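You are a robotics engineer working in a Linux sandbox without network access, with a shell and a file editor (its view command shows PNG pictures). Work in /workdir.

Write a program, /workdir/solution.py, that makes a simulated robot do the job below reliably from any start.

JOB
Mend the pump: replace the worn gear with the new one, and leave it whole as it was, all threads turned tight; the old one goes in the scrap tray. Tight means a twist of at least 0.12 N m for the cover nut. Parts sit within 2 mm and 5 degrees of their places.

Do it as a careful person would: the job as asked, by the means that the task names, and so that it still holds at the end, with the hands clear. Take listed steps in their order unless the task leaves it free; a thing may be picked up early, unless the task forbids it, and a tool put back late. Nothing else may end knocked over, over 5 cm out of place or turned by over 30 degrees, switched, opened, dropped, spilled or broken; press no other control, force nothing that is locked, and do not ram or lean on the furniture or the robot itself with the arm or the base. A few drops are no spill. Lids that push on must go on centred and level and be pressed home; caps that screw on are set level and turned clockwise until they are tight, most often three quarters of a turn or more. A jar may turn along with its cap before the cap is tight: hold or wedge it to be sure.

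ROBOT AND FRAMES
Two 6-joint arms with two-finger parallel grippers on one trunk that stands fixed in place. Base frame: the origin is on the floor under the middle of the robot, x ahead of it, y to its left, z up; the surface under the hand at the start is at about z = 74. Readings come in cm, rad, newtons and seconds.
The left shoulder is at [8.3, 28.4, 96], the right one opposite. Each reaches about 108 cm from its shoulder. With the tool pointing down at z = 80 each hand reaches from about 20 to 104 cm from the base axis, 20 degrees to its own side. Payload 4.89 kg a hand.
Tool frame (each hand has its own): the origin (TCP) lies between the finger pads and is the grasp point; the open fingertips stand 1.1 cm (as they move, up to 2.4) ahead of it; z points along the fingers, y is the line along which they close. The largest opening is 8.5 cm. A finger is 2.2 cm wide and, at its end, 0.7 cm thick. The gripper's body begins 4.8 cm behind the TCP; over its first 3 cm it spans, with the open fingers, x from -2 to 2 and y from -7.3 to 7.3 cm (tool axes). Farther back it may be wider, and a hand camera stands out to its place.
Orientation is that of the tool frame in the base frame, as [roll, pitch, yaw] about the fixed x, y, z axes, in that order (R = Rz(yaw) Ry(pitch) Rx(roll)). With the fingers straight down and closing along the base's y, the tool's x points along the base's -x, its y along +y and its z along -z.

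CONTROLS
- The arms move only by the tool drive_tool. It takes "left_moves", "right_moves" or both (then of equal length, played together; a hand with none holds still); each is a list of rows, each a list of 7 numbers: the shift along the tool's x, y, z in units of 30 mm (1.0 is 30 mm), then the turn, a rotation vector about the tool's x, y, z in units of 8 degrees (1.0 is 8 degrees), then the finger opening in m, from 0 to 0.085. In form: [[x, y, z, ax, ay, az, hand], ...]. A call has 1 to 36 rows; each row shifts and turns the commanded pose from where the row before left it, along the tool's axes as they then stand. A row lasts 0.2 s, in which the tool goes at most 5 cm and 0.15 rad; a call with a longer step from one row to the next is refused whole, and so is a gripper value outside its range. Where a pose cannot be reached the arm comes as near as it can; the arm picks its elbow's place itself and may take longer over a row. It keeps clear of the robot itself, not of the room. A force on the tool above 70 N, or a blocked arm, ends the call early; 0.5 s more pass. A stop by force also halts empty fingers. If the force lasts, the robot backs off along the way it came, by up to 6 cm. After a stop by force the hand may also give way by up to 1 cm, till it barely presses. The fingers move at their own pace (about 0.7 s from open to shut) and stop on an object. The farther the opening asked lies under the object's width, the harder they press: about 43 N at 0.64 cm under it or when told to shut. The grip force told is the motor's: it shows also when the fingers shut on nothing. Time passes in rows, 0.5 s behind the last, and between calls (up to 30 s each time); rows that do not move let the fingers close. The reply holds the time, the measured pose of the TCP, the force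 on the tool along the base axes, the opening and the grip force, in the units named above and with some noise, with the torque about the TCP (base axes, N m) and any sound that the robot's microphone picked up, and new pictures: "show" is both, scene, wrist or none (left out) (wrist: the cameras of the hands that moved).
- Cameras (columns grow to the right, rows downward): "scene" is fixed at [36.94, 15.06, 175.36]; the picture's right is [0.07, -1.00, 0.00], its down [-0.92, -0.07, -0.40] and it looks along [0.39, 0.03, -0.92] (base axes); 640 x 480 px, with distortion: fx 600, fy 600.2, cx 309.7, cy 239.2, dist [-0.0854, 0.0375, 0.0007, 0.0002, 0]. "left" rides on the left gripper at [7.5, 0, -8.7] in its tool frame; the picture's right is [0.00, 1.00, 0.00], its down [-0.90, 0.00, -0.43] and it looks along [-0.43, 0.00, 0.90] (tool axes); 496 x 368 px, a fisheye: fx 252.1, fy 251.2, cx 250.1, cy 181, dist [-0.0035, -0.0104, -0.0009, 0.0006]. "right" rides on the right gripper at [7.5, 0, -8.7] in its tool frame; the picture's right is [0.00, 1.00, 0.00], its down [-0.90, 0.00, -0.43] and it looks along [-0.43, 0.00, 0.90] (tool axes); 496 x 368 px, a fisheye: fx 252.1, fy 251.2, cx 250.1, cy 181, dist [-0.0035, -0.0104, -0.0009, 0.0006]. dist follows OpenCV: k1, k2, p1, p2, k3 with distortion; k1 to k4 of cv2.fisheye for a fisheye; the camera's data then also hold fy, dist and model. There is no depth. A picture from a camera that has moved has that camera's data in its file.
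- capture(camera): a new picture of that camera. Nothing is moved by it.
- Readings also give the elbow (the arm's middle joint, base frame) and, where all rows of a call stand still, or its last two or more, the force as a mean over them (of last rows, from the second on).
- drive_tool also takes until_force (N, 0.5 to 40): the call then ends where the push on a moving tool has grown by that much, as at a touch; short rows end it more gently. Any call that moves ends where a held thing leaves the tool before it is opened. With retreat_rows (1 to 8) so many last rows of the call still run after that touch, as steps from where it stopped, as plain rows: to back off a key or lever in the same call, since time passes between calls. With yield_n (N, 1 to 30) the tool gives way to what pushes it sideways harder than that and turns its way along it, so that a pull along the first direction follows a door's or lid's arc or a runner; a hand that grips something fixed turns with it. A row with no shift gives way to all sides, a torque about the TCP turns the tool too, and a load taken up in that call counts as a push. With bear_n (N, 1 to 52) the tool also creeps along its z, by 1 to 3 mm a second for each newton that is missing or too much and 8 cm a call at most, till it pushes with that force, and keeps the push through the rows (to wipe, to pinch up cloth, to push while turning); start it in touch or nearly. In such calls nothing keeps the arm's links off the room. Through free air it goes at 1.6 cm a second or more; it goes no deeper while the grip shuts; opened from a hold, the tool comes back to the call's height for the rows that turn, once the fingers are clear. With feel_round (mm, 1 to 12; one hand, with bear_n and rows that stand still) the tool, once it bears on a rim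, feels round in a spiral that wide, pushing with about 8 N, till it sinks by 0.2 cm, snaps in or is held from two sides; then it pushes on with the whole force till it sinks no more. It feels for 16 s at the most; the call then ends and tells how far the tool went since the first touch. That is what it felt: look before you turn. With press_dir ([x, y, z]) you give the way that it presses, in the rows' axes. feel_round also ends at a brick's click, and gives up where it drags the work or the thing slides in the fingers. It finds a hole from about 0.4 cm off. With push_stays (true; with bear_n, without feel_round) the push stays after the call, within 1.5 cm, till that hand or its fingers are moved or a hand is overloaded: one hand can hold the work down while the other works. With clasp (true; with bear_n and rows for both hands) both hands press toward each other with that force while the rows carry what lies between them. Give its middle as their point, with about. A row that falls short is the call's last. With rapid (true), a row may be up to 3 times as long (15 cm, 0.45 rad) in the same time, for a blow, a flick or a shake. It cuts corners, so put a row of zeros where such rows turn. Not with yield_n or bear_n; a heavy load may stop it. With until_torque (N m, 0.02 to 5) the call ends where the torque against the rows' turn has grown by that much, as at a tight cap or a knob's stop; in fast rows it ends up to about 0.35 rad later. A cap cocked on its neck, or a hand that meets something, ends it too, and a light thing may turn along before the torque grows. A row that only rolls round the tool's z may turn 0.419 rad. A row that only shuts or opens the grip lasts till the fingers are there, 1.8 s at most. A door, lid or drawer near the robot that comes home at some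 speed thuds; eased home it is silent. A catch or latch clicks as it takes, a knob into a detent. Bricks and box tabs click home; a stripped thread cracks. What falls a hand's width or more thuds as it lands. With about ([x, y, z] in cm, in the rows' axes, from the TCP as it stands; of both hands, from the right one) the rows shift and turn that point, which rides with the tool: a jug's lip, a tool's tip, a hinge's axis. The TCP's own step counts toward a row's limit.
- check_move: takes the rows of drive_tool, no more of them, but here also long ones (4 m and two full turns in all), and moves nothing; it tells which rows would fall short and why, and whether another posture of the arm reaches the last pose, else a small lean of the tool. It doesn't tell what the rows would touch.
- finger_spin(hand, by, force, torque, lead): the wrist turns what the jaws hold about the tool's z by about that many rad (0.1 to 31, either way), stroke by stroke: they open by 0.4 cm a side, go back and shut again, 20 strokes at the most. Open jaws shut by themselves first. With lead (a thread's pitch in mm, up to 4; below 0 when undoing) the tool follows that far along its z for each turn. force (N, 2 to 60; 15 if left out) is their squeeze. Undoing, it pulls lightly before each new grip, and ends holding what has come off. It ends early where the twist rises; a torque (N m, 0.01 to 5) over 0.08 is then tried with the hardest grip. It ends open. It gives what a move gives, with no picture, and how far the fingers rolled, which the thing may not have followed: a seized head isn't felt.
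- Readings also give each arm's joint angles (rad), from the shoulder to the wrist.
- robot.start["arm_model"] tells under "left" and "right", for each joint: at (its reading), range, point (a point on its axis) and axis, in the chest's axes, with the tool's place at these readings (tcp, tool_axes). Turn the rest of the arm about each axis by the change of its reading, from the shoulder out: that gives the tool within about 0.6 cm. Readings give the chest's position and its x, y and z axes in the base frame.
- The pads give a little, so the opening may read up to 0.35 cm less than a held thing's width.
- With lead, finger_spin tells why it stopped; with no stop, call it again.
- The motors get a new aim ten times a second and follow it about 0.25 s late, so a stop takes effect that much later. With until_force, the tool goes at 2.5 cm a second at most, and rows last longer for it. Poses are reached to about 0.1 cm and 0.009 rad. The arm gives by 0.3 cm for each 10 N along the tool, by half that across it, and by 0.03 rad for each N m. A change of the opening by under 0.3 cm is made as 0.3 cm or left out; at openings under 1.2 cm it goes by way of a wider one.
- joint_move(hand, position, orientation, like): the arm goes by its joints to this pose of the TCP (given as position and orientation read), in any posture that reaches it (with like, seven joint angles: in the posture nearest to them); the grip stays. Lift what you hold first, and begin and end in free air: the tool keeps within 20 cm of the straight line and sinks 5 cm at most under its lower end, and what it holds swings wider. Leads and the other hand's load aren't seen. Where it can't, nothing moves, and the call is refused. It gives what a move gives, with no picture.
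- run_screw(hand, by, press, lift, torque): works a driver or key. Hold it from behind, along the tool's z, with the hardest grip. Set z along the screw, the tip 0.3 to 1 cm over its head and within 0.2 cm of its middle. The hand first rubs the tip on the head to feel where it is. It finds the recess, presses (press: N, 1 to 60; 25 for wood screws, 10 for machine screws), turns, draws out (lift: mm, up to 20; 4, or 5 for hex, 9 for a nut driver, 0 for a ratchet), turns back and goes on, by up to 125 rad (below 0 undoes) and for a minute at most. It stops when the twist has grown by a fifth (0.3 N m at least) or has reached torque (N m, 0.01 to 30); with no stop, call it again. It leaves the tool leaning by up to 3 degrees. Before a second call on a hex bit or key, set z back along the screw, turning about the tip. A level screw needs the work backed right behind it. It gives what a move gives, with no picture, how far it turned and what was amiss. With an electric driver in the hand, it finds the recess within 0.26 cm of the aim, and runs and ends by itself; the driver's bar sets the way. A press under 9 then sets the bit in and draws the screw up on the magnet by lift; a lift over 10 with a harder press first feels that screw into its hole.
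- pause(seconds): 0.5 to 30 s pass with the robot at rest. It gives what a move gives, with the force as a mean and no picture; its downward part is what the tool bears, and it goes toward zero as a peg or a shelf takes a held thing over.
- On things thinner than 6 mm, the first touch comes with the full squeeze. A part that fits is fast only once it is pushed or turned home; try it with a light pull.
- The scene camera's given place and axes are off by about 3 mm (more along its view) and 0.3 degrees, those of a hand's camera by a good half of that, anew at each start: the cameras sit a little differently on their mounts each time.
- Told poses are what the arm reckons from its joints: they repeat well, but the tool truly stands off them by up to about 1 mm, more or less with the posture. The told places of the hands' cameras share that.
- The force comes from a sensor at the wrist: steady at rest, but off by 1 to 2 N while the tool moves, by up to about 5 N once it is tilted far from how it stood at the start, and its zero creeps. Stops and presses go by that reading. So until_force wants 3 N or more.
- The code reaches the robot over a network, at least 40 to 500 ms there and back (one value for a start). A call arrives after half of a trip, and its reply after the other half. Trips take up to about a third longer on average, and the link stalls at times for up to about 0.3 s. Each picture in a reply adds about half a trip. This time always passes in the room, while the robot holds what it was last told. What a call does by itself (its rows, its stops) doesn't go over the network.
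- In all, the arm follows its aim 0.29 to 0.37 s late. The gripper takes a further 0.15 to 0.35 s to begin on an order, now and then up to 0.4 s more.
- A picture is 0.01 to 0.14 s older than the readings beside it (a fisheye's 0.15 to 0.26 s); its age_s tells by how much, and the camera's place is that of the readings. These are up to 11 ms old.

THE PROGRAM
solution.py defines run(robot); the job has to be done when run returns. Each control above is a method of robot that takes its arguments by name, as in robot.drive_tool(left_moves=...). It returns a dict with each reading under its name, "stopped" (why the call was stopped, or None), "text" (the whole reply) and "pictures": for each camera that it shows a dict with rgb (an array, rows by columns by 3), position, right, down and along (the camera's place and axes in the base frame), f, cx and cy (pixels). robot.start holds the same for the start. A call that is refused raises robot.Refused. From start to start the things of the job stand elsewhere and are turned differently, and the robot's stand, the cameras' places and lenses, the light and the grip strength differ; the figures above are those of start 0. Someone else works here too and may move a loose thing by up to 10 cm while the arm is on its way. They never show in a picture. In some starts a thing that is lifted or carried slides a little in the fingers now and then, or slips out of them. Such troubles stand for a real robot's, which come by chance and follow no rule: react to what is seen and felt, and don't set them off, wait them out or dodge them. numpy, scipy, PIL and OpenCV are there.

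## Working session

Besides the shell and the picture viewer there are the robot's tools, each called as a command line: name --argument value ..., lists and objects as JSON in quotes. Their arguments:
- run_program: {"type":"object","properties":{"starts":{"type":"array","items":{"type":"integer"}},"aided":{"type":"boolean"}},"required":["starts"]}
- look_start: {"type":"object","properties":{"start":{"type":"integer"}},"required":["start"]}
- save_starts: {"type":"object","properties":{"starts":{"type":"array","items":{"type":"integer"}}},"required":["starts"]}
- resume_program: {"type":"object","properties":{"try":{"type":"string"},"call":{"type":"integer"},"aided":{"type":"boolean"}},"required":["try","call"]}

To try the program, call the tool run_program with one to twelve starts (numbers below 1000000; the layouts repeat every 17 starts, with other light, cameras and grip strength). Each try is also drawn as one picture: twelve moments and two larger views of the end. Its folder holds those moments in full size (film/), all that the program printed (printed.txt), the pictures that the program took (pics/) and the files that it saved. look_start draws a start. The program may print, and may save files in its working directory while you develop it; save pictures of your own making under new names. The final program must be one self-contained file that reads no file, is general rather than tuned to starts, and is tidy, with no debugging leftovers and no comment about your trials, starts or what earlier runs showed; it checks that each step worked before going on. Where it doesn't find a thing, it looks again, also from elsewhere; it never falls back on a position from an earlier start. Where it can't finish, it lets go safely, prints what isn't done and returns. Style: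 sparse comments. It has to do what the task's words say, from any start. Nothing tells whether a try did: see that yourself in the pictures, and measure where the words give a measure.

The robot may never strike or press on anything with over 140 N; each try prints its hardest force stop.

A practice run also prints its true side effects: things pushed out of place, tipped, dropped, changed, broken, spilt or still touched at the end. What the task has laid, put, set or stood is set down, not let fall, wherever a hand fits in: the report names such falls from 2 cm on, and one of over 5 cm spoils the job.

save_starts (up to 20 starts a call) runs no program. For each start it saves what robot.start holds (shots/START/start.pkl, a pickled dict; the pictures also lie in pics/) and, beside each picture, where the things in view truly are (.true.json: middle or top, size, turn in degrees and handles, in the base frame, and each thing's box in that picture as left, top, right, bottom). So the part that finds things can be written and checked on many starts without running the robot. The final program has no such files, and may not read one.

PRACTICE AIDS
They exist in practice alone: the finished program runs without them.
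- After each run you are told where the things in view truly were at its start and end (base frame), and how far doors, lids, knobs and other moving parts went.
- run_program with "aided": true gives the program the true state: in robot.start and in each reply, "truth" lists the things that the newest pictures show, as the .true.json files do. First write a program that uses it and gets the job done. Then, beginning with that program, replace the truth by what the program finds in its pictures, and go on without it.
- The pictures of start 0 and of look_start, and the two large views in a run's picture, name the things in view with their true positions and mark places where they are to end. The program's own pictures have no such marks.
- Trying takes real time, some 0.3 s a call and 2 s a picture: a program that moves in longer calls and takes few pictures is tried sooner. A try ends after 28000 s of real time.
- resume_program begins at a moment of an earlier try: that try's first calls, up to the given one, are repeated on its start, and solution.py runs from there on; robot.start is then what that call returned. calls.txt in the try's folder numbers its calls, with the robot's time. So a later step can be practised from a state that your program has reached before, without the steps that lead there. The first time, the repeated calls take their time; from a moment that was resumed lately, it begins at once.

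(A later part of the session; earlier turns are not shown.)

```bash
cd /workdir && sed -n 1,380p src/30_job.py
```

```text
MOST_LEAN = 56 * DEG
MOUNT_DOUBT = [0.25, 0.25, 0.3, 0.005, 0.005, 0.005]
SEARCH = [np.zeros(3)] + [0.11 * heading(angle * DEG) for angle in (0, 180, 60, 240, 120, 300)]


class Job:
    def __init__(self, robot):
        self.robot = robot
        self.arms = [Arm(robot, "left"), Arm(robot, "right")]
        self.parked, self.arm, self.pump, self.tray = [], None, None, None
        self.held, self.first_scene, self.survey, self.done = None, None, [], []
        self.table, self.patient, self.attempt = 74.0, False, 0
        self.nuts = [Part("cover nut", NUTS, [x, 0, 1.5], coloured=brassy) for x in (STUD, -STUD)]
        self.cover = Part("cover", COVERS, [0, 0, 0])
        self.worn = Part("worn gear", GEARS, [-SHAFT, 0, -1.5], coloured=partial(has_hue, RUST))
        self.new = Part("new gear", GEARS, [-SHAFT, 0, -1.5], False, partial(has_hue, STEEL))
        self.parts = self.nuts + [self.cover, self.worn, self.new]
        self.steps = [("find the pump", self.find_pump), ("find the new gear", self.locate, self.new),
                      ("take off the first nut", self.take_off, self.nuts[0]),
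                      ("take off the second nut", self.take_off, self.nuts[1]),
                      ("take off the cover", self.take_off, self.cover),
                      ("put the worn gear in the scrap tray", self.scrap),
                      ("fit the new gear", self.fit_gear), ("fit the cover", self.fit_cover),
                      ("tighten the first nut", self.tighten, self.nuts[0]),
                      ("tighten the second nut", self.tighten, self.nuts[1]),
                      ("see the worn gear stay in the scrap tray", self.scrap)]

    def mend(self):
        for name, step, *parts in self.steps:
            for self.attempt in range(16):
                try:
                    DEBUG('STEP', name)
                    step(*parts)
                    break
                except (Trouble, self.robot.Refused) as trouble:
                    print(f"Could not {name} yet: {trouble}.")
                    self.let_go()
            else:
                return
            self.done.append(name)

    # Hands

    @property
    def clear(self):
        """The level above everything that stands around the pump."""
        loose = [part for part in self.parts if part.pose and not part.fitted and not (self.held and part is self.held[0])]
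        return self.table + HOUSING + DRIVE_TOP + 0.8 + 2.5 * any(self.near_pump(part.pose.place, 3) for part in loose)

    def park(self, arm):
        if arm not in self.parked:
            arm.travel(np.array([42, math.copysign(38, arm.base[1]), self.table + 34]), pointing_down(0), self.table + 26)
            self.parked.append(arm)

    def use(self, arm):
        for other in self.arms:
            if other is not arm:
                self.park(other)
        self.arm, self.parked = arm, [other for other in self.arms if other is not arm]
        return arm

    def reach_left(self, place):
        return max(arm.slack(place) for arm in self.arms)

    def hand_for(self, place, spare=1.0):
        """A hand that reaches place with ease, by choice one that has measured the pump; else the one that reaches best."""
        place = np.append(place[:2], self.table + 10)
        able = [arm for arm in self.arms if arm.slack(place) > spare]
        if able:
            return max(able, key=lambda arm: (bool(arm.pump), arm is self.arm, arm.slack(place)))
        return max(self.arms, key=lambda arm: arm.slack(place))

    def hand_at_pump(self, part):
        """Takes a hand into use for the part's seat, with the pump measured by its own camera."""
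        arm = self.use(self.hand_for((self.pump @ part.seat).place))
        if not arm.pump:
            self.measure_pump(arm, self.pump)
        return arm

    def let_go(self):
        """After a mishap: set down what is held, open the hand and raise it."""
        arm = self.arm
        try:
            if self.held:
                self.check_hold()
                self.rise()
                self.lay_aside(self.map_table())
        except (Trouble, self.robot.Refused):
            pass
        try:
            if self.held:
                arm.touch(arm.place[2] - self.table, step=0.3)
                self.release()
            if arm:
                arm.grip(max(arm.opening, min(arm.width + 1.2, 8.5)))
                arm.move(np.append(arm.aim[:2], max(arm.aim[2], min(self.clear + 2.5, arm.ceiling(arm.aim, arm.aim_axes)))))
        except (Trouble, self.robot.Refused) as trouble:
            print(f"The {arm.name} hand is not clear: {trouble}.")

    # Looking

    def scene(self):
        """The fixed camera's picture with both hands out of the way."""
        for arm in self.arms:
            self.park(arm)
        return View(self.robot.capture(camera="scene")["pictures"]["scene"])

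    def overview(self, place):
        arm = self.use(self.hand_for(place, -8))
        return [arm.look_down(place, yaw, self.table + 29) for yaw in self.nearest_first((-90, 0, 90))]

    def close_up(self, place):
        arm = self.use(self.hand_for(place))
        if not arm.mount.any():
            _, arm.mount = fit(self.pump_views(arm, self.pump), self.solid, self.pump, [0.3, 0.3, 0, 0, 0, 0], MOUNT_DOUBT, (6, 4, 3, 2, 2))
            DEBUG('mount', arm.name, arm.mount.round(3), _.place, _.score)
        yaws = self.nearest_first((-90, 0, 90) if self.patient else (-60, 60))
        return [arm.look_down(place + 2.5 * heading(yaw), yaw, self.clear + 2) for yaw in yaws]

    def nearest_first(self, degrees):
        return np.radians(degrees[::-1] if lean_and_yaw(self.arm.axes)[1] > 0 else degrees)

    def find_pump(self):
        stations = [np.array([x, y, self.table + HOUSING]) for x, y in ((60, 0), (60, 35), (60, -35))]
        views = [View(picture) for picture in self.robot.start["pictures"].values()]
        for station in [None] + stations:
            views = views if station is None else self.overview(station) + [self.scene()]
            for guess in sweep(views, CLOSED_PUMP, attitudes(range(0, 180, 4)), stations[0] + [15, 0, 0], 50, 0.3)[:2]:
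                DEBUG('pump guess', guess.place, guess.score)
                if guess.score < 0.15 or self.reach_left(guess.place) < 0:
                    continue
                ends = guess.at([[-STUD, 0, 4], [STUD, 0, 4]])
                arm = self.use(max(self.arms, key=lambda arm: min(arm.slack(end) for end in ends)))
                view = arm.look_down(guess.place, -90 * DEG, self.table + 30)
                turned = [Pose(guess.place, axes) for axes in attitudes(range(0, 180, 2))]
                pose = scan([view], CLOSED_PUMP, turned, 8, 0.2)[0]
                DEBUG('pump close', pose.place, pose.score)
                if pose.score > 0.35:
                    return self.measure_pump(arm, pose)
        raise Trouble("no pump in sight")

    def pump_views(self, arm, pump):
        return [arm.look_down(pump.place, yaw * DEG, self.table + height)
                for yaw, height in ((-90, 28), (-90, 15), (0, 15), (90, 15), (90, 28))]

    def measure_pump(self, arm, rough):
        """Fit the pump's pose and the error of this hand's camera to views from several sides."""
        views = self.pump_views(arm, rough)
        pose, _ = fit(views, self.solid, rough, [1, 1, 0.5, 0, 0, 0.1], MOUNT_DOUBT, (8, 6, 4, 3, 2))
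        if not self.pump:
            pose = scan(views, SHAFTS, [pose, pose @ Pose([0, 0, 0], turn(UP * math.pi))], 0, 0.08)[0]
        DEBUG('seen pump', pose.place, pose.score)
        pose.place[2] = self.feel_housing(arm, pose)
        pose, mount = fit(views, self.solid, pose, [1, 1, 0, 0, 0, 0.1], MOUNT_DOUBT, (6, 4, 3, 2, 2, 2))
        DEBUG('pump', arm.name, pose.place.round(2), round(pose.yaw / DEG, 2), pose.score, mount.round(3))
        if pose.score < 0.35:
            raise Trouble("the pump could not be measured")
        arm.pump, arm.mount = pose, mount
        if not self.pump:
            self.pump, self.table, self.first_scene = pose, pose.place[2] - HOUSING, self.scene()
            self.survey = [views[0], views[-1], self.first_scene]
            for nut in self.nuts:
                seats = [pose @ Pose(nut.seat.place, axes) for axes in attitudes(range(-30, 30, 6))]
                seen, _ = fit(views[1:4], NUT, scan(views[1:4], NUT, seats, 0.2, 0.08)[0], [0.1, 0.1, 0.1, 0, 0, 0.1], reaches=(2, 2))
                nut.seat = Pose(nut.home.place, pose.axes.T @ seen.axes)
                DEBUG('nut seat', pose.within(seen.place).round(2), round(nut.seat.yaw / DEG, 1), seen.score)

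    def feel_housing(self, arm, pump):
        """The level of the housing's top, felt with a fingertip beside the nearer stud."""
        stud = max(pump.at([[-STUD, 0, 0], [STUD, 0, 0]]), key=arm.slack)
        top = 1.0 if self.cover.fitted else 0.0
        ahead = arm.ahead(stud)
        axes = pointing_down(ahead + wrap(pump.yaw + math.pi / 2 - ahead, math.pi))
        arm.travel(stud + UP * (top + fingertip(3) + 1.0), axes, self.clear + 2.5, 3.0)
        if not arm.touch(2.0, step=0.1):
            raise Trouble("the pump is not where it was seen")
        level = arm.place[2] - fingertip(3) - top
        arm.move(arm.aim + UP)
        return level

    @property
    def solid(self):
        return CLOSED_PUMP if self.cover.fitted else OPEN_PUMP

    def near_pump(self, place, margin=0.0):
        x, y, _ = np.abs(self.pump.within(place))
        return x < 8 + margin and y < 4 + margin

    def in_pump(self, points):
        return self.solid.contains(self.pump.within(points)).any()

    def others_at(self, place, part):
        """The other parts that were last seen at this place."""
        poses = {other: self.pump @ other.seat if other.fitted else other.pose for other in self.parts if other is not part}
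        return [other for other, pose in poses.items() if pose and np.linalg.norm(pose.place - place) < other.sort.radius]

    def unlikeliness(self, part, pose, rough=False):
        """0 for a part resting on the table or the pump, a little on anything else, 1 where it cannot be."""
        corners, local = part.sort.shape.corners, self.pump.inverse() @ pose
        twin = part.sort is NUTS and any(other.sort is NUTS for other in self.others_at(pose.place, part))
        inside = self.solid.contains(local.at(0.85 * corners) + UP * 0.3).mean() > (0.2 if rough else 0.04)
        lowered = local.at(corners) - UP * (1.7 if rough else 0.7)
        afloat = lowered[:, 2].min() > -HOUSING and not self.solid.contains(lowered).any()
        return 1 if twin or inside or (afloat and self.near_pump(pose.place, 2)) else 0.1 * afloat

    def table_leads(self, part, views, station):
        centre = np.append(station[:2], self.table + part.sort.shape.resting(UP * 0, np.eye(3)).place[2])
        if part is self.cover:
            found = sweep(views, COVER, attitudes(range(0, 180, 6)), centre, 30, 0.2)
        else:
            found = clumps(views, centre, 34, part.sort.radius, part.sort.shape.tones)
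        found = [pose for pose in found if not self.near_pump(pose.place, 1.5) and self.reach_left(pose.place) > -10][:14]
        for pose in found:
            guess = part.guesses(views, pose.place, self.table, 0.14)[0]
            pose.score += guess.score + 0.4 * part.shows_colour(views, guess) - 0.3 * len(self.others_at(guess.place, part))
        DEBUG('leads', [(pose.place[:2].round(1), float(round(pose.score, 2))) for pose in sorted(found, key=best_first)[:4]])
        return [pose.place for pose in sorted(found, key=best_first)]

    def change_leads(self, part):
        found = [pose for pose in changes(self.first_scene, self.scene(), self.pump.place - UP * 4.5)
                 if pose.score > 0.15 * part.sort.area and self.reach_left(pose.place) > -10]
        DEBUG('changes', [(pose.place[:2].round(1), round(pose.score, 1)) for pose in found])
        found.sort(key=lambda pose: abs(math.log(pose.score / part.sort.area)) + len(self.others_at(pose.place, part)))
        return [pose.place for pose in found]

    def pump_leads(self, part):
        found = []
        for end in (-5, 5):
            views = self.close_up(self.pump.at([end, 0, 0]))
            for side, level in ((-4, PLATE), (4, PLATE), (0, HOUSING + self.cover.fitted)):
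                guesses = part.guesses(views, self.pump.at([end, side, 0]), self.table + level, part.sort.radius ** 0.5 / 10, reach=5.5)
                found += [pose for pose in guesses if self.unlikeliness(part, pose) < 1 and part.shows_colour(views, pose)][:1]
        DEBUG('pump leads', [(pose.place.round(1), round(pose.score, 2)) for pose in sorted(found, key=best_first)[:4]])
        return [pose.place for pose in sorted(found, key=best_first)]

    def leads(self, part):
        """Lists of places where a part may be: where it last was, then what further pictures suggest."""
        last = [part.pose.place] if part.pose else []
        yield last
        yield self.change_leads(part) if last else self.table_leads(part, self.survey, self.pump.place)
        by_pump = last and self.near_pump(last[0], 4)
        if by_pump:
            yield self.pump_leads(part)
        for count, station in enumerate(last + [self.pump.place + [x, y, 0] for x, y in ((0, 0), (-18, 0), (-8, -30), (-8, 30))]):
            station = np.array([min(station[0], self.pump.place[0]), station[1], 0])
            yield self.table_leads(part, self.overview(station), station)
            if count == 0 and not by_pump:
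                yield self.pump_leads(part)

    def on_seat(self, part, views):
        """Whether the pictures show the part in its seat or standing proud of it; notes how it sits."""
        face, home = part.sort.face, (self.arm.pump or self.pump) @ part.home
        spins = attitudes(range(0, 36, 4) if part.sort is GEARS else [0])
        guess = scan(views, face, [home @ Pose(UP * z, axes) for z in np.arange(0, 4, 0.3) for axes in spins], 0.25, 0.08)[0]
        pose, _ = fit(views, face, guess, [0.1, 0.1, 0.2, 0, 0, 0.1], reaches=(3, 2, 2))
        DEBUG('on seat', part.name, round(pose.score, 2), home.within(pose.place).round(2), round((home.inverse() @ pose).yaw / DEG, 1))
        part.fitted = pose.score > 0.45 and part.shows_colour(views, pose @ Pose(UP * 2))
        if part.fitted:
            part.seat = part.home @ Pose(UP * max(pose.place[2] - home.place[2], 0), home.axes.T @ pose.axes)
        return part.fitted

    def levels(self, place):
        """The heights on which something may rest near place, and whether it then lies askew."""
        flat, askew = [0, PLATE, 2.2], [0, 0.7, 1.4, 2.2]
        if self.depth_in_tray(place) > 0:
            flat.insert(0, TRAY_FLOOR)
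        if self.near_pump(place, 1):
            flat += [HOUSING, HOUSING + 1, HOUSING + 2]
            askew += list(HOUSING + np.arange(-2.25, 2.3, 0.75))
        return [(self.table + z, False) for z in flat] + [(self.table + z, True) for z in askew]

    def sightings(self, part):
        """Follows up the leads. Gives each pose in which the part seems to lie; ends if it is in its seat."""
        tried = []
        for places in self.leads(part):
            for place in [place for place in places if all(np.linalg.norm((place - old)[:2]) > 1.5 for old in tried)][:3]:
                tried.append(place)
                views = self.close_up(place)
                if part.sort.face and np.linalg.norm(self.pump.within(place)[:2] - part.home.place[:2]) < 4 and self.on_seat(part, views):
                    return
                pose = part.recognise(views, place, self.levels(place), partial(self.unlikeliness, part))
                if pose:
                    yield pose

    def locate(self, part):
        """Find a part. After grips that missed, a weak sighting counts only if no better one turns up."""
        found = []
        for pose in self.sightings(part):
            found.append(pose)
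            if pose.score > part.sort.sure * (1 + 0.3 * part.misses):
                break
        else:
            part.misses = 0
        self.patient = not (found or part.fitted)
        if self.patient:
            raise Trouble(f"the {part.name} is not in sight")
        if not part.fitted:
            pose = min(found, key=best_first)
            if part is self.cover and pose.axes[:, 0] @ part.pose.axes[:, 0] < 0:
                pose.axes = pose.axes @ turn(UP * math.pi)
            part.pose = pose

    def map_table(self, place=None):
        """A fresh map of the table around place, or else in front of the pump."""
        arm, place = self.arm, self.pump.place - [16, 0, 0] if place is None else place
        if self.held:
            arm.travel(np.append(place[:2], self.table + 26), pointing_down(0), self.table + 26)
        view = arm.look() if self.held else arm.look_down(place, 0, self.table + 30)
        return TableMap(view, np.append(place[:2], self.table))

    # Picking up and setting down

    def grips(self, part, arm, plain=False):
        """Pairs of a tool pose and a grip that take the part where it lies, clear of the pump. Best first."""
        options = []
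        for grip in part.sort.grips[:1] if plain else part.sort.grips:
            for local in grip.tools:
                if part.pose.axes[2] @ local.axes[:, 2] > -math.cos(MOST_LEAN) or (plain and local.score < 0):
                    continue
                tool = part.pose @ local
                _, across, along = tool.axes.T
                points = tool.at(grip.snug)
                if (points[:, 2].min() < self.table or self.in_pump(points)
                        or not arm.reaches(tool.place, tool.axes) or not arm.reaches(tool.place - 3 * along, tool.axes, 0.2)):
                    continue
                lean, yaw = lean_and_yaw(tool.axes)
                tight = self.in_pump(tool.at(grip.ample))
                least_tilt = math.pi - local.tilt - MOST_LEAN
                tilt_after = next((tilt * DEG for tilt in part.sort.tilts if tilt * DEG > least_tilt), TURN)
                tool.score = (local.score - np.linalg.norm(lean) - 0.1 * abs(yaw) - 0.3 * tight - 0.3 * abs(across[2])
                              - 0.5 * max(-along[0], 0) - 0.6 * tilt_after - 0.03 * arm.across(tool))
                tool.score -= sum(math.exp(-4 * (2 - (old.axes[:, 1] @ across) ** 2 - (old.axes[:, 2] @ along) ** 2))
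                                  for old in part.failed_grips if np.linalg.norm(old.place - tool.place) < 1.5)
                options.append((tool, grip))
        return sorted(options, key=lambda option: -option[0].score)

    def approach(self, part, tool, opening):
        """Stop a little short of the tool pose, and see that the part is still there."""
        part.failed_grips.append(tool)
        self.arm.travel(tool.place - 3 * tool.axes[:, 2], tool.axes, self.clear + 2.5, opening)
        if not part.fitted:
            score = scan([self.arm.look()], part.sort.shape, [part.pose], 0.25, 0.08)[0].score
            DEBUG('before grip', round(score, 2), round(part.pose.score, 2))
            if score < 0.3 * part.pose.score:
                part.misses += 1
                raise Trouble(f"the {part.name} has moved")

    def pick(self, part, tool, grip):
        arm = self.arm
        self.approach(part, tool, grip.opening)
        above = arm.aim
        arm.move(tool.place, step=0.4, free=False, until_force=6)
        blocked = np.linalg.norm(arm.place - tool.place) > min(0.6, grip.beyond + 0.2)
        if not blocked:
            arm.grip(0)
        DEBUG('gripped', part.name, arm.width, (arm.place - tool.place).round(2), arm.force, 'lean', round(180 - tool.tilt / DEG), 'pitch', round(180 - (part.pose.inverse() @ tool).tilt / DEG))
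        if abs(arm.width - grip.width) > 0.3:
            part.misses += 1
            arm.grip(grip.opening)
            arm.move(above)
            raise Trouble(f"something is in the way at the {part.name}" if blocked else f"the fingers missed the {part.name}")
        part.failed_grips, part.misses = [], 0
        held = arm.tool.inverse() @ part.pose
        held.place[1] -= held.at([0, 0, grip.height])[1]
        self.held = part, held, arm.width
        if arm.move(arm.aim + UP * (4.2 if part.fitted else 1.5), step=0.4, free=False, until_force=15):
            self.check_hold()
            arm.move(tool.place, step=0.4, free=False, until_force=6)
            self.release()
            raise Trouble(f"the {part.name} is stuck")
        part.fitted = False
        self.check_hold()

    def check_hold(self):
        part, held, width = self.held
        part.pose = self.arm.tool @ held
        if self.arm.width < width - 0.5:
            DEBUG('SLIP', part.name, part.pose.place, self.pump.within(part.pose.place))
```

```bash
cd /workdir && sed -n 380,760p src/30_job.py
```

```text
            DEBUG('SLIP', part.name, part.pose.place, self.pump.within(part.pose.place))
            self.held, part.fitted, part.fell = None, False, True
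            raise Trouble(f"the {part.name} slipped out of the fingers")

    def hang(self, axes):
        """How far the held part reaches below the TCP with the tool turned so."""
        part, held, _ = self.held
        return -(Pose([0, 0, 0], axes) @ held).at(part.sort.shape.corners)[:, 2].min()

    def rise(self):
        arm = self.arm
        height = min(self.clear + self.hang(arm.axes), arm.ceiling(arm.aim, arm.aim_axes))
        arm.move(np.append(arm.aim[:2], max(arm.aim[2], height)))

    def carry(self, place, axes):
        try:
            self.arm.travel(place, axes, self.clear + max(self.hang(self.arm.axes), self.hang(axes)) + 0.3)
        finally:
            self.check_hold()

    def release(self):
        arm, (part, held, width) = self.arm, self.held
        part.pose, part.fell, self.held = arm.tool @ held, False, None
        arm.grip(min(width + 1.4, 8.5))
        arm.move(arm.aim - (3 if part.upright else 2 + part.sort.radius) * arm.aim_axes[:, 2], step=1.0)

    def set_down(self, tool):
        """Lower what is held from just above the tool pose until it stands, and let it go."""
        arm = self.arm
        met = arm.touch(arm.aim[2] - tool.place[2] + 0.8, step=0.15)
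        DEBUG('set down', met, (arm.place - tool.place).round(2))
        self.check_hold()
        if not met:
            raise Trouble(f"there is nothing under the {self.held[0].name}")
        self.release()

    def placing(self, table, spots, yaws):
        """A tool pose that rests the held part on one of the spots, as near upright as the hand can turn it."""
        arm, (part, held, width) = self.arm, self.held
        pose, hand = arm.tool @ held, hand_points(width, width + 1.4)
        hinge = np.cross(UP, pose.axes[:, 2] if pose.tilt < 165 * DEG else -arm.axes[:, 2])
        hinge /= max(np.linalg.norm(hinge), 1e-9)
        for tilt in part.sort.tilts + (180,):
            axes = turn(hinge * (tilt * DEG - pose.tilt)) @ pose.axes
            if (axes @ held.axes.T)[2, 2] > -math.cos(MOST_LEAN + 3 * DEG):
                continue
            for spot in spots:
                for yaw in yaws:
                    rest = part.sort.shape.resting(spot, turn(UP * yaw * DEG) @ axes)
                    tool = rest @ held.inverse()
                    points = tool.at(hand)
                    wrist = tool.place - arm.hand_length * tool.axes[:, 2]
                    if (min(34, spot[0] - 5) < wrist[0] < spot[0] + 5 and points[:, 2].min() > self.table - 0.5
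                            and arm.reaches(tool.place, tool.axes, 1.0) and arm.reaches(tool.place + UP * 8, tool.axes)
                            and table.room_at(points[points[:, 2] < self.table + 12]).min() > 0
                            and table.room_at(rest.at(part.sort.shape.corners)).min() > 1.5):
                        DEBUG('lay', part.name, tilt, spot, yaw, round(math.degrees(math.acos(-tool.axes[2, 2]))), round(points[:, 2].min() - self.table, 1))
                        return tool
        return None

    def tip_up(self, table, origin):
        """Turn the held part toward upright, low over the table where it lay. False if there is no room."""
        arm, (part, held, _) = self.arm, self.held
        spot = np.append(origin.place[:2], self.table)
        if part.upright or origin.place[2] > self.table + 3 or self.near_pump(spot, 8):
            return False
        tool = self.placing(table.emptied(spot, 6), [spot], [0])
        if not tool or (tool @ held).tilt > origin.tilt - 20 * DEG or abs(arm.roll(tool.place, tool.axes) - arm.roll(arm.place, arm.axes)) > 2:
            return False
        above = tool.place + UP * 1.2
        poses = arm.line(np.append(arm.aim[:2], max(arm.aim[2], above[2])))
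        arm.follow(poses + arm.line(above, tool.axes, start=poses[-1]))
        self.check_hold()
        self.set_down(tool)
        return True

    def lay_aside(self, table, taker=None):
        """Set the held part on bare table in front of the pump, within the taker's reach."""
        arm, part = self.arm, self.held[0]
        wanted = part.sort.room + 4 * (not part.upright)
        spots, rooms = table.grid[::6, ::6].reshape(-1, 3), table.room[::6, ::6].ravel()
        cost = np.linalg.norm(spots - arm.place, axis=1) - 2 * np.minimum(rooms, wanted + 2) - 5 * np.minimum(rooms, wanted)
        spots = [spots[k] for k in np.argsort(cost) if rooms[k] > 3.5 and spots[k, 0] < self.pump.place[0]
                 and all(a.slack(spots[k] + UP * 8) > 3 for a in (arm, taker or arm))]
        tool = self.placing(table, spots[:500], sorted(range(-180, 180, 15), key=abs))
        if not tool:
            raise Trouble(f"there is no room for the {part.name}")
        self.carry(tool.place + UP * 2.0, tool.axes)
        self.set_down(tool)

    def drag(self, part):
        """Draw a part that is hemmed in toward bare table, under the shut fingertips."""
        arm, shape = self.use(self.hand_for(part.pose.place)), part.sort.shape
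        table, hand = self.map_table(part.pose.place), hand_points(0, 0.3)
        top = np.append(part.pose.place[:2], part.pose.at(shape.corners)[:, 2].max())
        body = part.pose.at(0.8 * shape.corners) + UP * 0.4
        options = []
        for yaw, facing, lean in product(range(0, 360, 15), (0, 180), (0, 12)):
            way = heading(yaw * DEG)
            axes = turn(np.cross(UP, way) * lean * DEG) @ pointing_down((yaw + facing) * DEG)
            tool = Pose(top + 0.8 * way - fingertip(0) * axes[:, 2], axes)
            path = np.r_[body + way, tool.at(hand)] + np.arange(4)[:, None, None] * way
            if not self.in_pump(path) and all(arm.reaches(tool.place + step, axes) for step in (UP * 3, 4 * way)):
                x, y, _ = self.pump.within(top + 4 * way)
                tool.score = (min(table.room_at(top + (part.sort.radius + 4) * way), 4) + math.hypot(max(abs(x) - STUD, 0), y)
                              - 0.05 * lean - 0.5 * abs(arm.roll(tool.place, axes)))
                options.append((tool, way))
        if options:
            tool, way = max(options, key=lambda option: option[0].score)
            self.approach(part, tool, 0)
            arm.move(tool.place + UP * 0.7)
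            met = arm.touch(part.sort.radius + 0.5, force=5)
            DEBUG('drag', part.name, met, (arm.place - tool.place).round(2), way, round(180 - tool.tilt / DEG))
            if met:
                arm.move(arm.aim + 4 * way, step=0.25, free=False, bear_n=7)
            DEBUG('dragged', (arm.place - tool.place).round(2), arm.force)
            arm.move(arm.place + UP * 3)
            part.pose.place = part.pose.place + 3 * way

    def stand_up(self, part, taker):
        """Take the part with either hand, and set it down more upright and within the taker's reach."""
        choices = [(*options[0], helper) for helper in self.arms for options in [self.grips(part, helper)] if options]
        if not choices or len(part.failed_grips) > 3:
            part.misses += 1
            if self.depth_in_tray(part.pose.place) < 0:
                self.drag(part)
            part.failed_grips = []
            raise Trouble(f"no hand can get at the {part.name}")
        tool, grip, helper = max(choices, key=lambda choice: choice[0].score + 0.2 * (choice[2] is self.arm))
        self.use(helper)
        table, origin = self.map_table(), part.pose
        self.pick(part, tool, grip)
        if not self.tip_up(table, origin):
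            self.lay_aside(table, taker)

    def fetch(self, part, arm, suits=lambda tool: True):
        """Get the part upright into this hand, standing it up or handing it over by the table if need be."""
        for _ in range(7):
            if not part.fitted:
                self.locate(part)
            if part.fitted:
                part.pose = (arm.pump or self.pump) @ part.seat
            if part.pose.tilt < 10 * DEG and len(part.failed_grips) < 3:
                for tool, grip in self.grips(part, arm, plain=True):
                    if suits(tool):
                        self.use(arm)
                        return self.pick(part, tool, grip)
            self.stand_up(part, arm)
        raise Trouble(f"the {part.name} does not stay upright")

    # Threads

    def nut_grip(self, nut, way):
        """The tool pose on the nut's flats with the longest stroke ahead; way is 1 to tighten, -1 to undo."""
        arm, grip = self.arm, NUTS.grips[0]
        seat = arm.pump @ nut.seat
        rise = np.clip(PITCH * (nut.undone / TURN - 0.4 * way), 0, THREAD - 0.1)
        place = seat.place + UP * (rise + fingertip(grip.width) - grip.beyond)
        tools = [Pose(place, pointing_down(seat.yaw + nut.undone + closing * DEG)) for closing in range(30, 360, 60)]
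        return min((tool for tool in tools if abs(arm.roll(place, tool.axes)) < 163 * DEG), key=lambda tool: way * arm.roll(place, tool.axes))

    def grip_nut(self, nut, way):
        arm, tool = self.arm, self.nut_grip(nut, way)
        if np.linalg.norm(arm.place - tool.place) > 1.5:
            arm.travel(tool.place + UP * 2.2, tool.axes, self.clear + 2.5, 2.7)
            arm.settle(tool.place, tool.axes)
        else:
            poses = arm.line(arm.aim, opening=2.7) + arm.line(tool.place, opening=2.7)
            arm.follow(poses + arm.rolling(arm.roll(arm.aim, tool.axes) - arm.roll(arm.aim, arm.aim_axes), 2.7, start=poses[-1]))
        arm.zero()
        arm.grip(0)
        if abs(arm.width - NUTS.grips[0].width) > 0.35:
            raise Trouble("the fingers missed the nut")

    def turn_nut(self, nut, way, span=TURN, step=0.41, **options):
        """Turn the gripped nut by the span or as far as the wrist goes. Returns why it stopped, or None."""
        arm = self.arm
        before = arm.roll(arm.place, arm.axes)
        stopped = arm.follow(arm.rolling(way * min(span, 160 * DEG - way * before), step=step), free=False, **options)
        nut.undone -= arm.roll(arm.place, arm.axes) - before
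        DEBUG('turn', round(nut.undone / DEG), arm.place.round(2), arm.force, round(arm.twist, 3), arm.width, 'STOP' * bool(stopped))
        return stopped

    def nut_holds(self):
        """A light pull tells whether the gripped nut is on its thread."""
        arm, place = self.arm, self.arm.aim
        arm.move(place + UP * 0.45, step=0.15, free=False)
        holds = arm.force[2] < -4
        DEBUG('pull', round(arm.place[2] - place[2], 2), arm.force)
        arm.move(place, step=0.3, free=False)
        return holds

    def unscrew(self, nut):
        arm = self.arm
        while True:
            self.grip_nut(nut, -1)
            if self.turn_nut(nut, -1):
                raise Trouble("the nut does not turn")
            if nut.undone > THREAD_ANGLE + 0.3 * TURN and not self.nut_holds():
                break
            if nut.undone > 2 * THREAD_ANGLE:
                raise Trouble("the nut does not come off")
        loose = arm.pump @ nut.seat @ Pose(UP * THREAD, turn(UP * nut.undone))
        self.held, nut.fitted = (nut, arm.tool.inverse() @ loose, arm.width), False
        arm.move(arm.aim + UP, step=0.3, free=False, until_force=10)
        self.check_hold()

    def start_nut(self, nut):
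        """Fetch a nut, set it on its stud and turn it until it has taken the thread."""
        arm = self.arm
        self.fetch(nut, arm)
        nut.undone = THREAD_ANGLE
        tool = self.nut_grip(nut, 1)
        place = tool.place - tool.axes @ (self.held[1].place * [1, 1, 0])
        self.carry(place + UP * 1.9, tool.axes)
        for shift in SEARCH:
            arm.settle(place + shift + UP * 1.1, tool.axes)
            arm.zero()
            met = arm.touch(1.4, step=0.1)
            DEBUG('nut on stud', met, (arm.place - place).round(2))
            self.check_hold()
            if met:
                arm.move(arm.aim - UP * 0.15, free=False)
                self.turn_nut(nut, 1)
                self.check_hold()
                if self.nut_holds():
                    nut.fitted, self.held = True, None
                    return
            nut.undone = THREAD_ANGLE
            arm.move(place + UP * 1.9)
            arm.follow(arm.rolling(arm.roll(place, tool.axes) - arm.roll(place, arm.aim_axes)))
        raise Trouble("the nut does not take the thread")

    def tighten(self, nut):
        """Run the nut down until it drags, then creep on until the twist, read at rest, is well over tight."""
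        arm = self.hand_at_pump(nut)
        if not nut.fitted:
            self.start_nut(nut)
        while nut.undone > -2 * TURN:
            self.grip_nut(nut, 1)
            if nut.undone > 200 * DEG and not self.turn_nut(nut, 1, nut.undone - 60 * DEG, until_torque=0.08):
                continue
            if not self.turn_nut(nut, 1, max(nut.undone - 40 * DEG, 1 * DEG), until_torque=0.08):
                self.turn_nut(nut, 1, step=0.06, until_torque=0.07)
            while arm.twist < 1.8 * TIGHT and arm.roll(arm.place, arm.axes) < 158 * DEG:
                self.turn_nut(nut, 1, (1 if arm.twist > TIGHT else 3) * DEG)
            if arm.twist >= 1.8 * TIGHT:
                break
        twist = arm.twist
        arm.grip(2.7)
        arm.move(arm.aim + UP * 2.5)
        if twist < TIGHT or nut.undone > TURN:
            raise Trouble("the nut does not run down its thread")

    # The steps

    def take_off(self, part):
        """Get a part off the pump, whether it is in its seat or has fallen there, and lay it on the table."""
        if not part.fitted:
            self.locate(part)
        if part.fitted:
            arm = self.hand_at_pump(part)
            table = self.map_table()
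            if part.sort is NUTS:
                self.unscrew(part)
            else:
                self.fetch(part, arm)
            self.lay_aside(table)
        elif self.near_pump(part.pose.place, part.sort.radius + 2):
            self.stand_up(part, self.hand_for(self.pump.place))

    def find_tray(self):
        level = np.append(self.pump.place[:2], self.table + 3)
        stations = [self.pump.place + [-4, y, 0] for y in (-30, 30, 0)]
        if self.tray is None:
            views = [View(picture) for picture in self.robot.start["pictures"].values()]
            self.tray = next((tray for view in views for tray in [red_tray(view, level)] if tray is not None), None)
        for station in ([] if self.tray is None else [self.tray.mean(0)]) + stations:
            view = self.use(self.hand_for(station, -12)).look_down(station, 0, self.table + 28)
            self.tray = red_tray(view, level)
            if self.tray is not None:
                DEBUG('tray', self.tray.mean(0))
                return
        raise Trouble("the scrap tray is not in sight")

    def depth_in_tray(self, place):
        return -1 if self.tray is None else cv2.pointPolygonTest(self.tray, (float(place[0]), float(place[1])), True)

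    def scrapped(self):
        """Whether the worn gear is seen in the scrap tray."""
        if not self.worn.fitted:
            self.locate(self.worn)
        self.find_tray()
        return not self.worn.fitted and self.depth_in_tray(self.worn.pose.place) > 1.5

    def scrap(self):
        worn = self.worn
        if self.scrapped() and not (worn.fell and self.attempt < 10):
            return
        middle = np.append(self.tray.mean(0), self.table + TRAY_FLOOR)
        spots = sorted((spot for spot in level_grid(middle, 13, 0.6).reshape(-1, 3) if self.depth_in_tray(spot) > 4.5),
                       key=lambda spot: np.linalg.norm(spot - middle))
        source = (self.pump @ worn.seat if worn.fitted else worn.pose).place
        arms = sorted(self.arms, key=lambda arm: (arm.slack(source + UP * 4) < 1, not arm.pump))
        options = [(arm, spot) for arm in arms for spot in spots if arm.slack(spot + UP * 14) > 0.5]
        if not options:
            raise Trouble("the scrap tray is out of reach")
        arm, spot = options[0]
        self.fetch(worn, arm)
        tool = Pose(spot + UP * GEAR.resting(UP * 0, np.eye(3)).place[2] - pointing_down(0) @ self.held[1].place, pointing_down(0))
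        self.carry(tool.place + UP * 4, tool.axes)
        red, shown = redness(arm.look(), level_grid(spot, 40, 0.25))
        DEBUG('red', red.sum() / max(shown.sum(), 1))
        if red.sum() < 0.45 * shown.sum():
            raise Trouble("the scrap tray has moved")
        self.set_down(tool)
        if not self.scrapped():
            raise Trouble("the worn gear is not in the scrap tray")

    def insert(self, part, seats, entry, tolerance, twist):
        """Fetch a part and lower it from the entry height into one of its like seats."""
        arm = self.arm

        def homes(held):
            tools = [seat @ held.inverse() for seat in seats]
            tools = [tool for tool in tools if arm.reaches(tool.place, tool.axes) and abs(tool.axes[:, 1] @ self.pump.axes[:, 0]) < 0.35]
            return sorted(tools, key=lambda tool: abs(arm.roll(tool.place, tool.axes)))

        self.fetch(part, arm, lambda tool: homes(tool.inverse() @ part.pose))
        tool = homes(self.held[1])[0]
        self.carry(tool.place + UP * (entry + 0.7), tool.axes)
        for shift, twist in [(shift, 0) for shift in SEARCH] + [(shift, way * twist) for shift in SEARCH[:3] for way in (1, -1)]:
            arm.settle(tool.place + shift + UP * entry, turn(UP * twist * DEG) @ tool.axes)
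            DEBUG('entry', (arm.place - tool.place).round(2), (turn_between(tool.axes, arm.axes) / DEG).round(2))
            met = arm.touch(entry + 0.6, force=5, step=0.15)
            DEBUG('insert', part.name, met, (arm.place - tool.place).round(2), arm.force)
            if 0.3 < arm.place[2] - tool.place[2] < tolerance:
                arm.touch(tolerance, force=12, step=0.1)
                DEBUG('pushed', (arm.place - tool.place).round(2), arm.force)
            self.check_hold()
            if arm.place[2] - tool.place[2] < tolerance:
                self.release()
                if not self.on_seat(part, self.close_up(part.pose.place)) or part.seat.place[2] - part.home.place[2] > 0.3:
                    raise Trouble(f"the {part.name} does not sit home")
                return
        raise Trouble(f"the {part.name} does not go in")

    def fit_gear(self):
        if self.new.fitted or self.near_pump(self.new.pose.place, 2):
            self.take_off(self.new)
        arm = self.hand_at_pump(self.new)
        drive = arm.pump @ Pose([SHAFT, 0, -1.5])
        views = self.close_up(drive.place)
        guess = scan(views, GEAR_FACE, [drive @ Pose([0, 0, 0], axes) for axes in attitudes(range(0, 36, 3))], 0.1, 0.08)[0]
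        drive, _ = fit(views, GEAR_FACE, guess, [0.05, 0.05, 0, 0, 0, 0.1], reaches=(2, 2))
        DEBUG('drive', round(wrap(drive.yaw - arm.pump.yaw, 36 * DEG) / DEG, 1), drive.score, arm.pump.within(drive.place))
        # A gap of the new gear has to meet a tooth of the drive gear.
        spin = 18 * DEG - (drive.yaw - arm.pump.yaw)
        seats = [arm.pump @ Pose(self.new.home.place, turn(UP * spin) @ axes) for axes in attitudes(range(0, 360, 36))]
        self.insert(self.new, seats, 4.2, 1.8, 6)

    def fit_cover(self):
        arm = self.hand_at_pump(self.cover)
        self.insert(self.cover, [arm.pump @ self.cover.home], 4.8, 1.0, 1.5)


def run(robot):
    job = Job(robot)
    job.mend()
    try:
        if job.arm:
            job.park(job.arm)
    except (Trouble, robot.Refused) as trouble:
        print(f"Could not draw back: {trouble}.")
    missing = [step[0] for step in job.steps if step[0] not in job.done]
    print("Not done: " + "; ".join(missing) + "." if missing else "The pump is mended.")
```

```bash
cd /workdir && cat mk.sh; echo ------; cat dev/debug.py; echo ------; cat dev/stress.py; echo ------; cat dev/resume.py; echo -----; cat dev/log.sh; echo ----; cat dev/ed.py; echo ----; sed -n 1,60p dev/t_f.py; ls; ls runs 2>/dev/null | tail -30
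```

```text
#!/bin/sh
cd /workdir
if [ "$1" = final ]; then cat src/*.py | grep -v '^ *DEBUG(' > solution.py; else cat src/*.py dev/debug.py $1 > solution.py; fi
python3 -m pyflakes solution.py 2>/dev/null; python3 -c "import solution"
------


import pickle as _pk, traceback as _tb
_S = {'t': 0, 'n': 0, 'f': None}
def DEBUG(*a):
    if _S['f'] is None: _S['f'] = open('debug.txt', 'w')
    print(f"{_S['t']:6.1f}", *a, file=_S['f'], flush=True)
_print = print
def print(*a, **k):
    _print(*a, **k)
    if not k: DEBUG('PRINT', *a)
_read = Arm.read
def _r(self, reply):
    _S['t'] = reply.get('time', 0); _read(self, reply)
    if reply.get('stopped') and 'force on the tool changed' not in reply['stopped']: DEBUG('STOP', reply['stopped'])
Arm.read = _r
_look = Arm.look
def _l(self):
    r = self.robot.capture(camera=self.name); r['tool'] = (self.place.copy(), self.axes.copy(), self.width); r['mount'] = self.mount
    _pk.dump(r, open(f"snap_{_S['n']:03d}_{self.name}_t{_S['t']:.0f}.pkl", 'wb')); _S['n'] += 1
    return View(r['pictures'][self.name], self.mount, self.tool, self.width)
Arm.look = _l
_run = run
def run(robot):
    np.set_printoptions(precision=2, suppress=True, linewidth=200)
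    try: _run(robot)
    except Exception: DEBUG(_tb.format_exc()); raise
_mend = Job.mend
def _state(job):
    ps = lambda p: p and (p.place.tolist(), p.axes.tolist(), p.score)
    return dict(pump=ps(job.pump), table=job.table, tray=None if job.tray is None else job.tray.tolist(), done=list(job.done),
                arm=job.arm and job.arm.name, parked=[a.name for a in job.parked], arms=[(ps(a.pump), a.mount.tolist(), a.opening) for a in job.arms],
                parts=[(ps(p.pose), ps(p.seat), p.fitted, p.undone, p.fell) for p in job.parts])
def _m(self):
    _S['job'] = self; _mend(self)
Job.mend = _m
_D = DEBUG
def DEBUG(*a):
    if a[0] == 'STEP':
        print(_S['t'], repr(_state(_S['job'])), file=open('states.txt', 'a'))
        if _S['t'] > 2600: raise SystemExit
    _D(*a)

_scene = Job.scene
def _sc(self):
    v = _scene(self); _pk.dump(v.__dict__ | {'told': (v.told.place, v.told.axes), 'camera': None}, open(f"scene_t{_S['t']:.0f}.pkl", 'wb')); return v
Job.scene = _sc
------


import random as _rd
_J = {'job': None, 'left': {}, 'rd': None}
_init = Job.__init__
def _i(self, robot):
    _init(self, robot); _J['job'] = self; _J['rd'] = _rd.Random(SEED + int(np.asarray(robot.start['pictures']['scene']['rgb']).sum()) % 100000)
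Job.__init__ = _i
_follow = Arm.follow
def _f(self, poses, free=True, **o):
    job, rd = _J['job'], _J['rd']
    if job and job.held and job.arm is self and 'until_force' not in o and len(poses) > 4 and free:
        part, held, width = job.held
        key = (part.name, len(job.done))
        near = [k for k, p in enumerate(poses) if job.near_pump(p[0], 2.5) or (part is job.worn and job.tray is not None and job.depth_in_tray(p[0]) > -3 and rd.random() < .15)]
        if near and _J['left'].setdefault(key, DROPS.get(part.name, 0)) > 0:
            _J['left'][key] -= 1
            track = [(self.aim,)] + list(poses)
            moving = [k for k in near if np.linalg.norm((track[k + 1][0] - track[k][0])[:2]) > 0.5] or near
            k = rd.choice(moving if rd.random() < .8 else near); share = rd.random()
            last = (track[k][0] + (poses[k][0] - track[k][0]) * share, poses[k][1], poses[k][2])
            _follow(self, poses[:k] + [last])
            if self.width > width - 0.5:
                self.grip(min(width + 2.5, 8.5)); self.move(self.aim + UP * 0.01); self.width = 0
                tr = self.robot.capture(camera='scene').get('truth') or []
                tr += self.robot.capture(camera=self.name).get('truth') or []
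                DEBUG('DROP', part.name, job.pump.within((self.tool @ held).place).round(1), '->', sorted({(tuple(job.pump.within(np.array(t['centre'])).round(1).tolist()), t.get('tilt')) for t in tr if part.name in t['name'] and 'centre' in t}, key=str))
            return 'dropped'
    return _follow(self, poses, free, **o)
Arm.follow = _f
------
"""resume.py RUN TIME [edit]: builds dev/x.py that restores the job's state saved at that time, and prints the call number."""
import sys, pickle, glob, re, numpy as np
run, t = sys.argv[1], float(sys.argv[2])
st = pickle.load(open(f"/workdir/shots/{int(run.split('start')[1]) % 17}/start.pkl", 'rb'))
line = min(open(f'/workdir/runs/{run}/states.txt'), key=lambda l: abs(float(l.split()[0]) - t))
t = float(line.split()[0])
calls = [l.split() for l in open(f'/workdir/runs/{run}/calls.txt')]
print('call', max(int(c[0]) for c in calls if float(c[1]) <= t + 0.06 and c[3] != 'capture'), 't', t)
state = re.sub(r'np\.(float64|float32)\(([^)]*)\)', r'\2', line.split(' ', 1)[1]).replace('np.True_', 'True').replace('np.False_', 'False')
open('/workdir/dev/x.py', 'w').write(f'''
_i0 = Job.__init__
def _i1(self, robot):
    robot.start.setdefault('arm_model', {st['arm_model']!r}); robot.start.setdefault('chest position', {list(st['chest position'])!r}); robot.start.setdefault('pictures', {{}})
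    _i0(self, robot); s = {state}
    P = lambda p: p and Pose(p[0], np.array(p[1]), p[2])
    self.pump, self.table, self.done = P(s['pump']), s['table'], s['done']
    self.tray = s['tray'] and np.array(s['tray'], np.float32)
    for a, (p, m, o) in zip(self.arms, s['arms']):
        a.pump, a.mount, a.opening = P(p), np.array(m), o
        if a.name == s['arm']: self.arm = a
        if a.name in s['parked']: self.parked.append(a)
    for part, (p, seat, fitted, undone, fell) in zip(self.parts, s['parts']):
        part.pose, part.seat, part.fitted, part.undone, part.fell = P(p), P(seat), fitted, undone, fell
    d = _pk.loads({open(sorted(glob.glob(f'/workdir/runs/{run}/scene_t*'),key=lambda f:int(f.split('_t')[-1][:-4]))[0],'rb').read()!r}); v = View.__new__(View); v.__dict__.update(d); v.told = v.camera = Pose(*d['told']); self.first_scene = v
    self.steps = [x for x in self.steps if x[0] not in self.done][:{sys.argv[3] if len(sys.argv) > 3 else 99}]
Job.__init__ = _i1
''')
-----
#!/bin/sh
# log.sh run [from [to]]
grep -v " turn \| pull \| entry \|before grip\|nut seat\|pump guess\|pump close\|seen pump\| STOP " runs/$1/debug.txt | sed 's/array//g; s/np.float64//g; s/  */ /g; s/PRINT Could not [^:]*:/!!/; s/recognise/rec/' | awk -v a=${2:-0} -v b=${3:-1e9} '$1>=a && $1<=b' | cut -c1-150
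----
def sub(path, old, new, count=1):
    s=open(path).read()
    assert s.count(old)>=1, old
    open(path,'w').write(s.replace(old,new,count))
def between(path, a, b, new):
    s=open(path).read(); i=s.index(a); j=s.index(b,i) if b else len(s)
    open(path,'w').write(s[:i]+new+s[j:])
H,VI,SH,AR,JO=['/workdir/src/'+n for n in ('00_head.py','10_vision.py','12_shapes.py','20_arm.py','30_job.py')]
----
exec(open('/workdir/dev/t_b.py').read().split("if __name__=='__main__':\n  ims")[0])
def pump_of(run):
    for l in open(f'/workdir/runs/{run}/debug.txt'):
        m=re.match(r'\s*[\d.]+ pump (?:left|right) \[(.*?)\] ([-\d.]+)',l)
        if m: return Pose([float(x) for x in m.group(1).split()],turn(UP*float(m.group(2))*DEG))
if __name__=='__main__':
  ims=[]
  for run,t in (('024_start4',1025.4),('024_start4',1052.7),('019_start8',588.1),('019_start8',630.5)):
    vs=pair(run,t); p=pump_of(run)
    tr=[x for x in vs[1].truth if x['name']=='new gear']; print(tr)
    ims+=[crop(v,p.at([-1.8,0,1]),70,2.6) for v in vs]
  grid(ims,4,'/workdir/v/a.png')
dev
mk.sh
pics
runs
shots
solution.py
src
src_v1
src_v2
src_v3
start0
v
018_start9
019_start13
019_start8
020_start13
020_start8
021_start8
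022_start27
022_start29
022_start31
022_start47
023_start27
023_start29
024_start13
024_start3
024_start4
024_start7
025_start3
026_start7
027_start13
028_start4
029_start1
029_start13
029_start16
029_start3
029_start4
029_start7
030_start10
030_start13
030_start5
030_start7
```

```bash
cd /workdir && cat dev/t_i.py; echo -----; cat dev/t_b.py | head -60; echo ----; ls dev; ls -la dev/*.pkl
```

```text
exec(open('/workdir/dev/t_f.py').read().split("if __name__=='__main__':\n  ims")[0])
out=[]
def DEBUG(*a):
    if a[0]=='recognise': out.append(a[2])
rng=np.random.default_rng(0)
cases=sorted(pickle.load(open('/workdir/dev/gears.pkl','rb')),key=lambda c:(c[0],c[6]))
for ok,run,t,name,place,axes,score,c,tt in cases[int(sys.argv[1])::2]:
    if not ok and score<0.235: continue
    vs=pair(run,t); j=mkjob(pump_of(run),False); part=j.new if name=='new gear' else j.worn
    if name=='worn gear' and not ok: j.patient=True
    at=place+np.r_[rng.uniform(-1.5,1.5,2),0]; t0=time.time()
    part.recognise(vs,at,j.levels(at),partial(j.unlikeliness,part))
    r=out[-1][0] if out[-1] else None
    print(ok,run[1:3]+run[9:],t,round(score,2),tt,'->',r and (float(r[0]),r[2],round(float(np.linalg.norm(r[1]-place)),1)),round(time.time()-t0),'s',flush=True)
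-----
exec(open('/workdir/dev/t_a.py').read().split("if __name__")[0])
import re
def pair(run,t):
    names=sorted(glob.glob(f'/workdir/runs/{run}/snap_*'))
    T=[int(re.search(r'_t(\d+)',n).group(1)) for n in names]
    i=max(k for k,x in enumerate(T) if x<=t+0.6); return [S(run,i-1),S(run,i)]
if __name__=='__main__':
  ims=[]
  vs=pair('020_start13',447.7); ims+=[overlay(v,GEAR,Pose([73.11,-19.19,76.7],turn(UP*DEG)),4,55) for v in vs]
  vs=pair('020_start8',461.7); ims+=[crop(v,[63.34,-8.84,77.5],55,4) for v in vs]
  vs=pair('020_start8',645); ims+=[crop(v,[54,20,76],110,2) for v in vs]
  vs=pair('020_start13',380.3); ims+=[crop(v,[68,5,79],110,2) for v in vs]
  grid(ims,4,'/workdir/v/a.png')
----
base.py
cal.pkl
cam.py
collect.py
data.py
debug.py
ed.py
gears.pkl
lib.py
log.sh
mont.py
ms.py
recs.pkl
resume.py
stress.py
t_a.py
t_avg.py
t_b.py
t_c.py
t_cal.py
t_d.py
t_dim.py
t_e.py
t_f.py
t_g.py
t_h.py
t_hand.py
t_i.py
t_j.py
t_k.py
t_l.py
t_ly.py
t_m.py
t_n.py
t_rec.py
t_tint.py
t_tray.py
t_wide.py
t_wide2.py
x.py
-rw-r--r-- 1 agent agent   4202 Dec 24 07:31 dev/cal.pkl
-rw-r--r-- 1 agent agent  11235 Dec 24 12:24 dev/gears.pkl
-rw-r--r-- 1 agent agent 109959 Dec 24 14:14 dev/recs.pkl
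```

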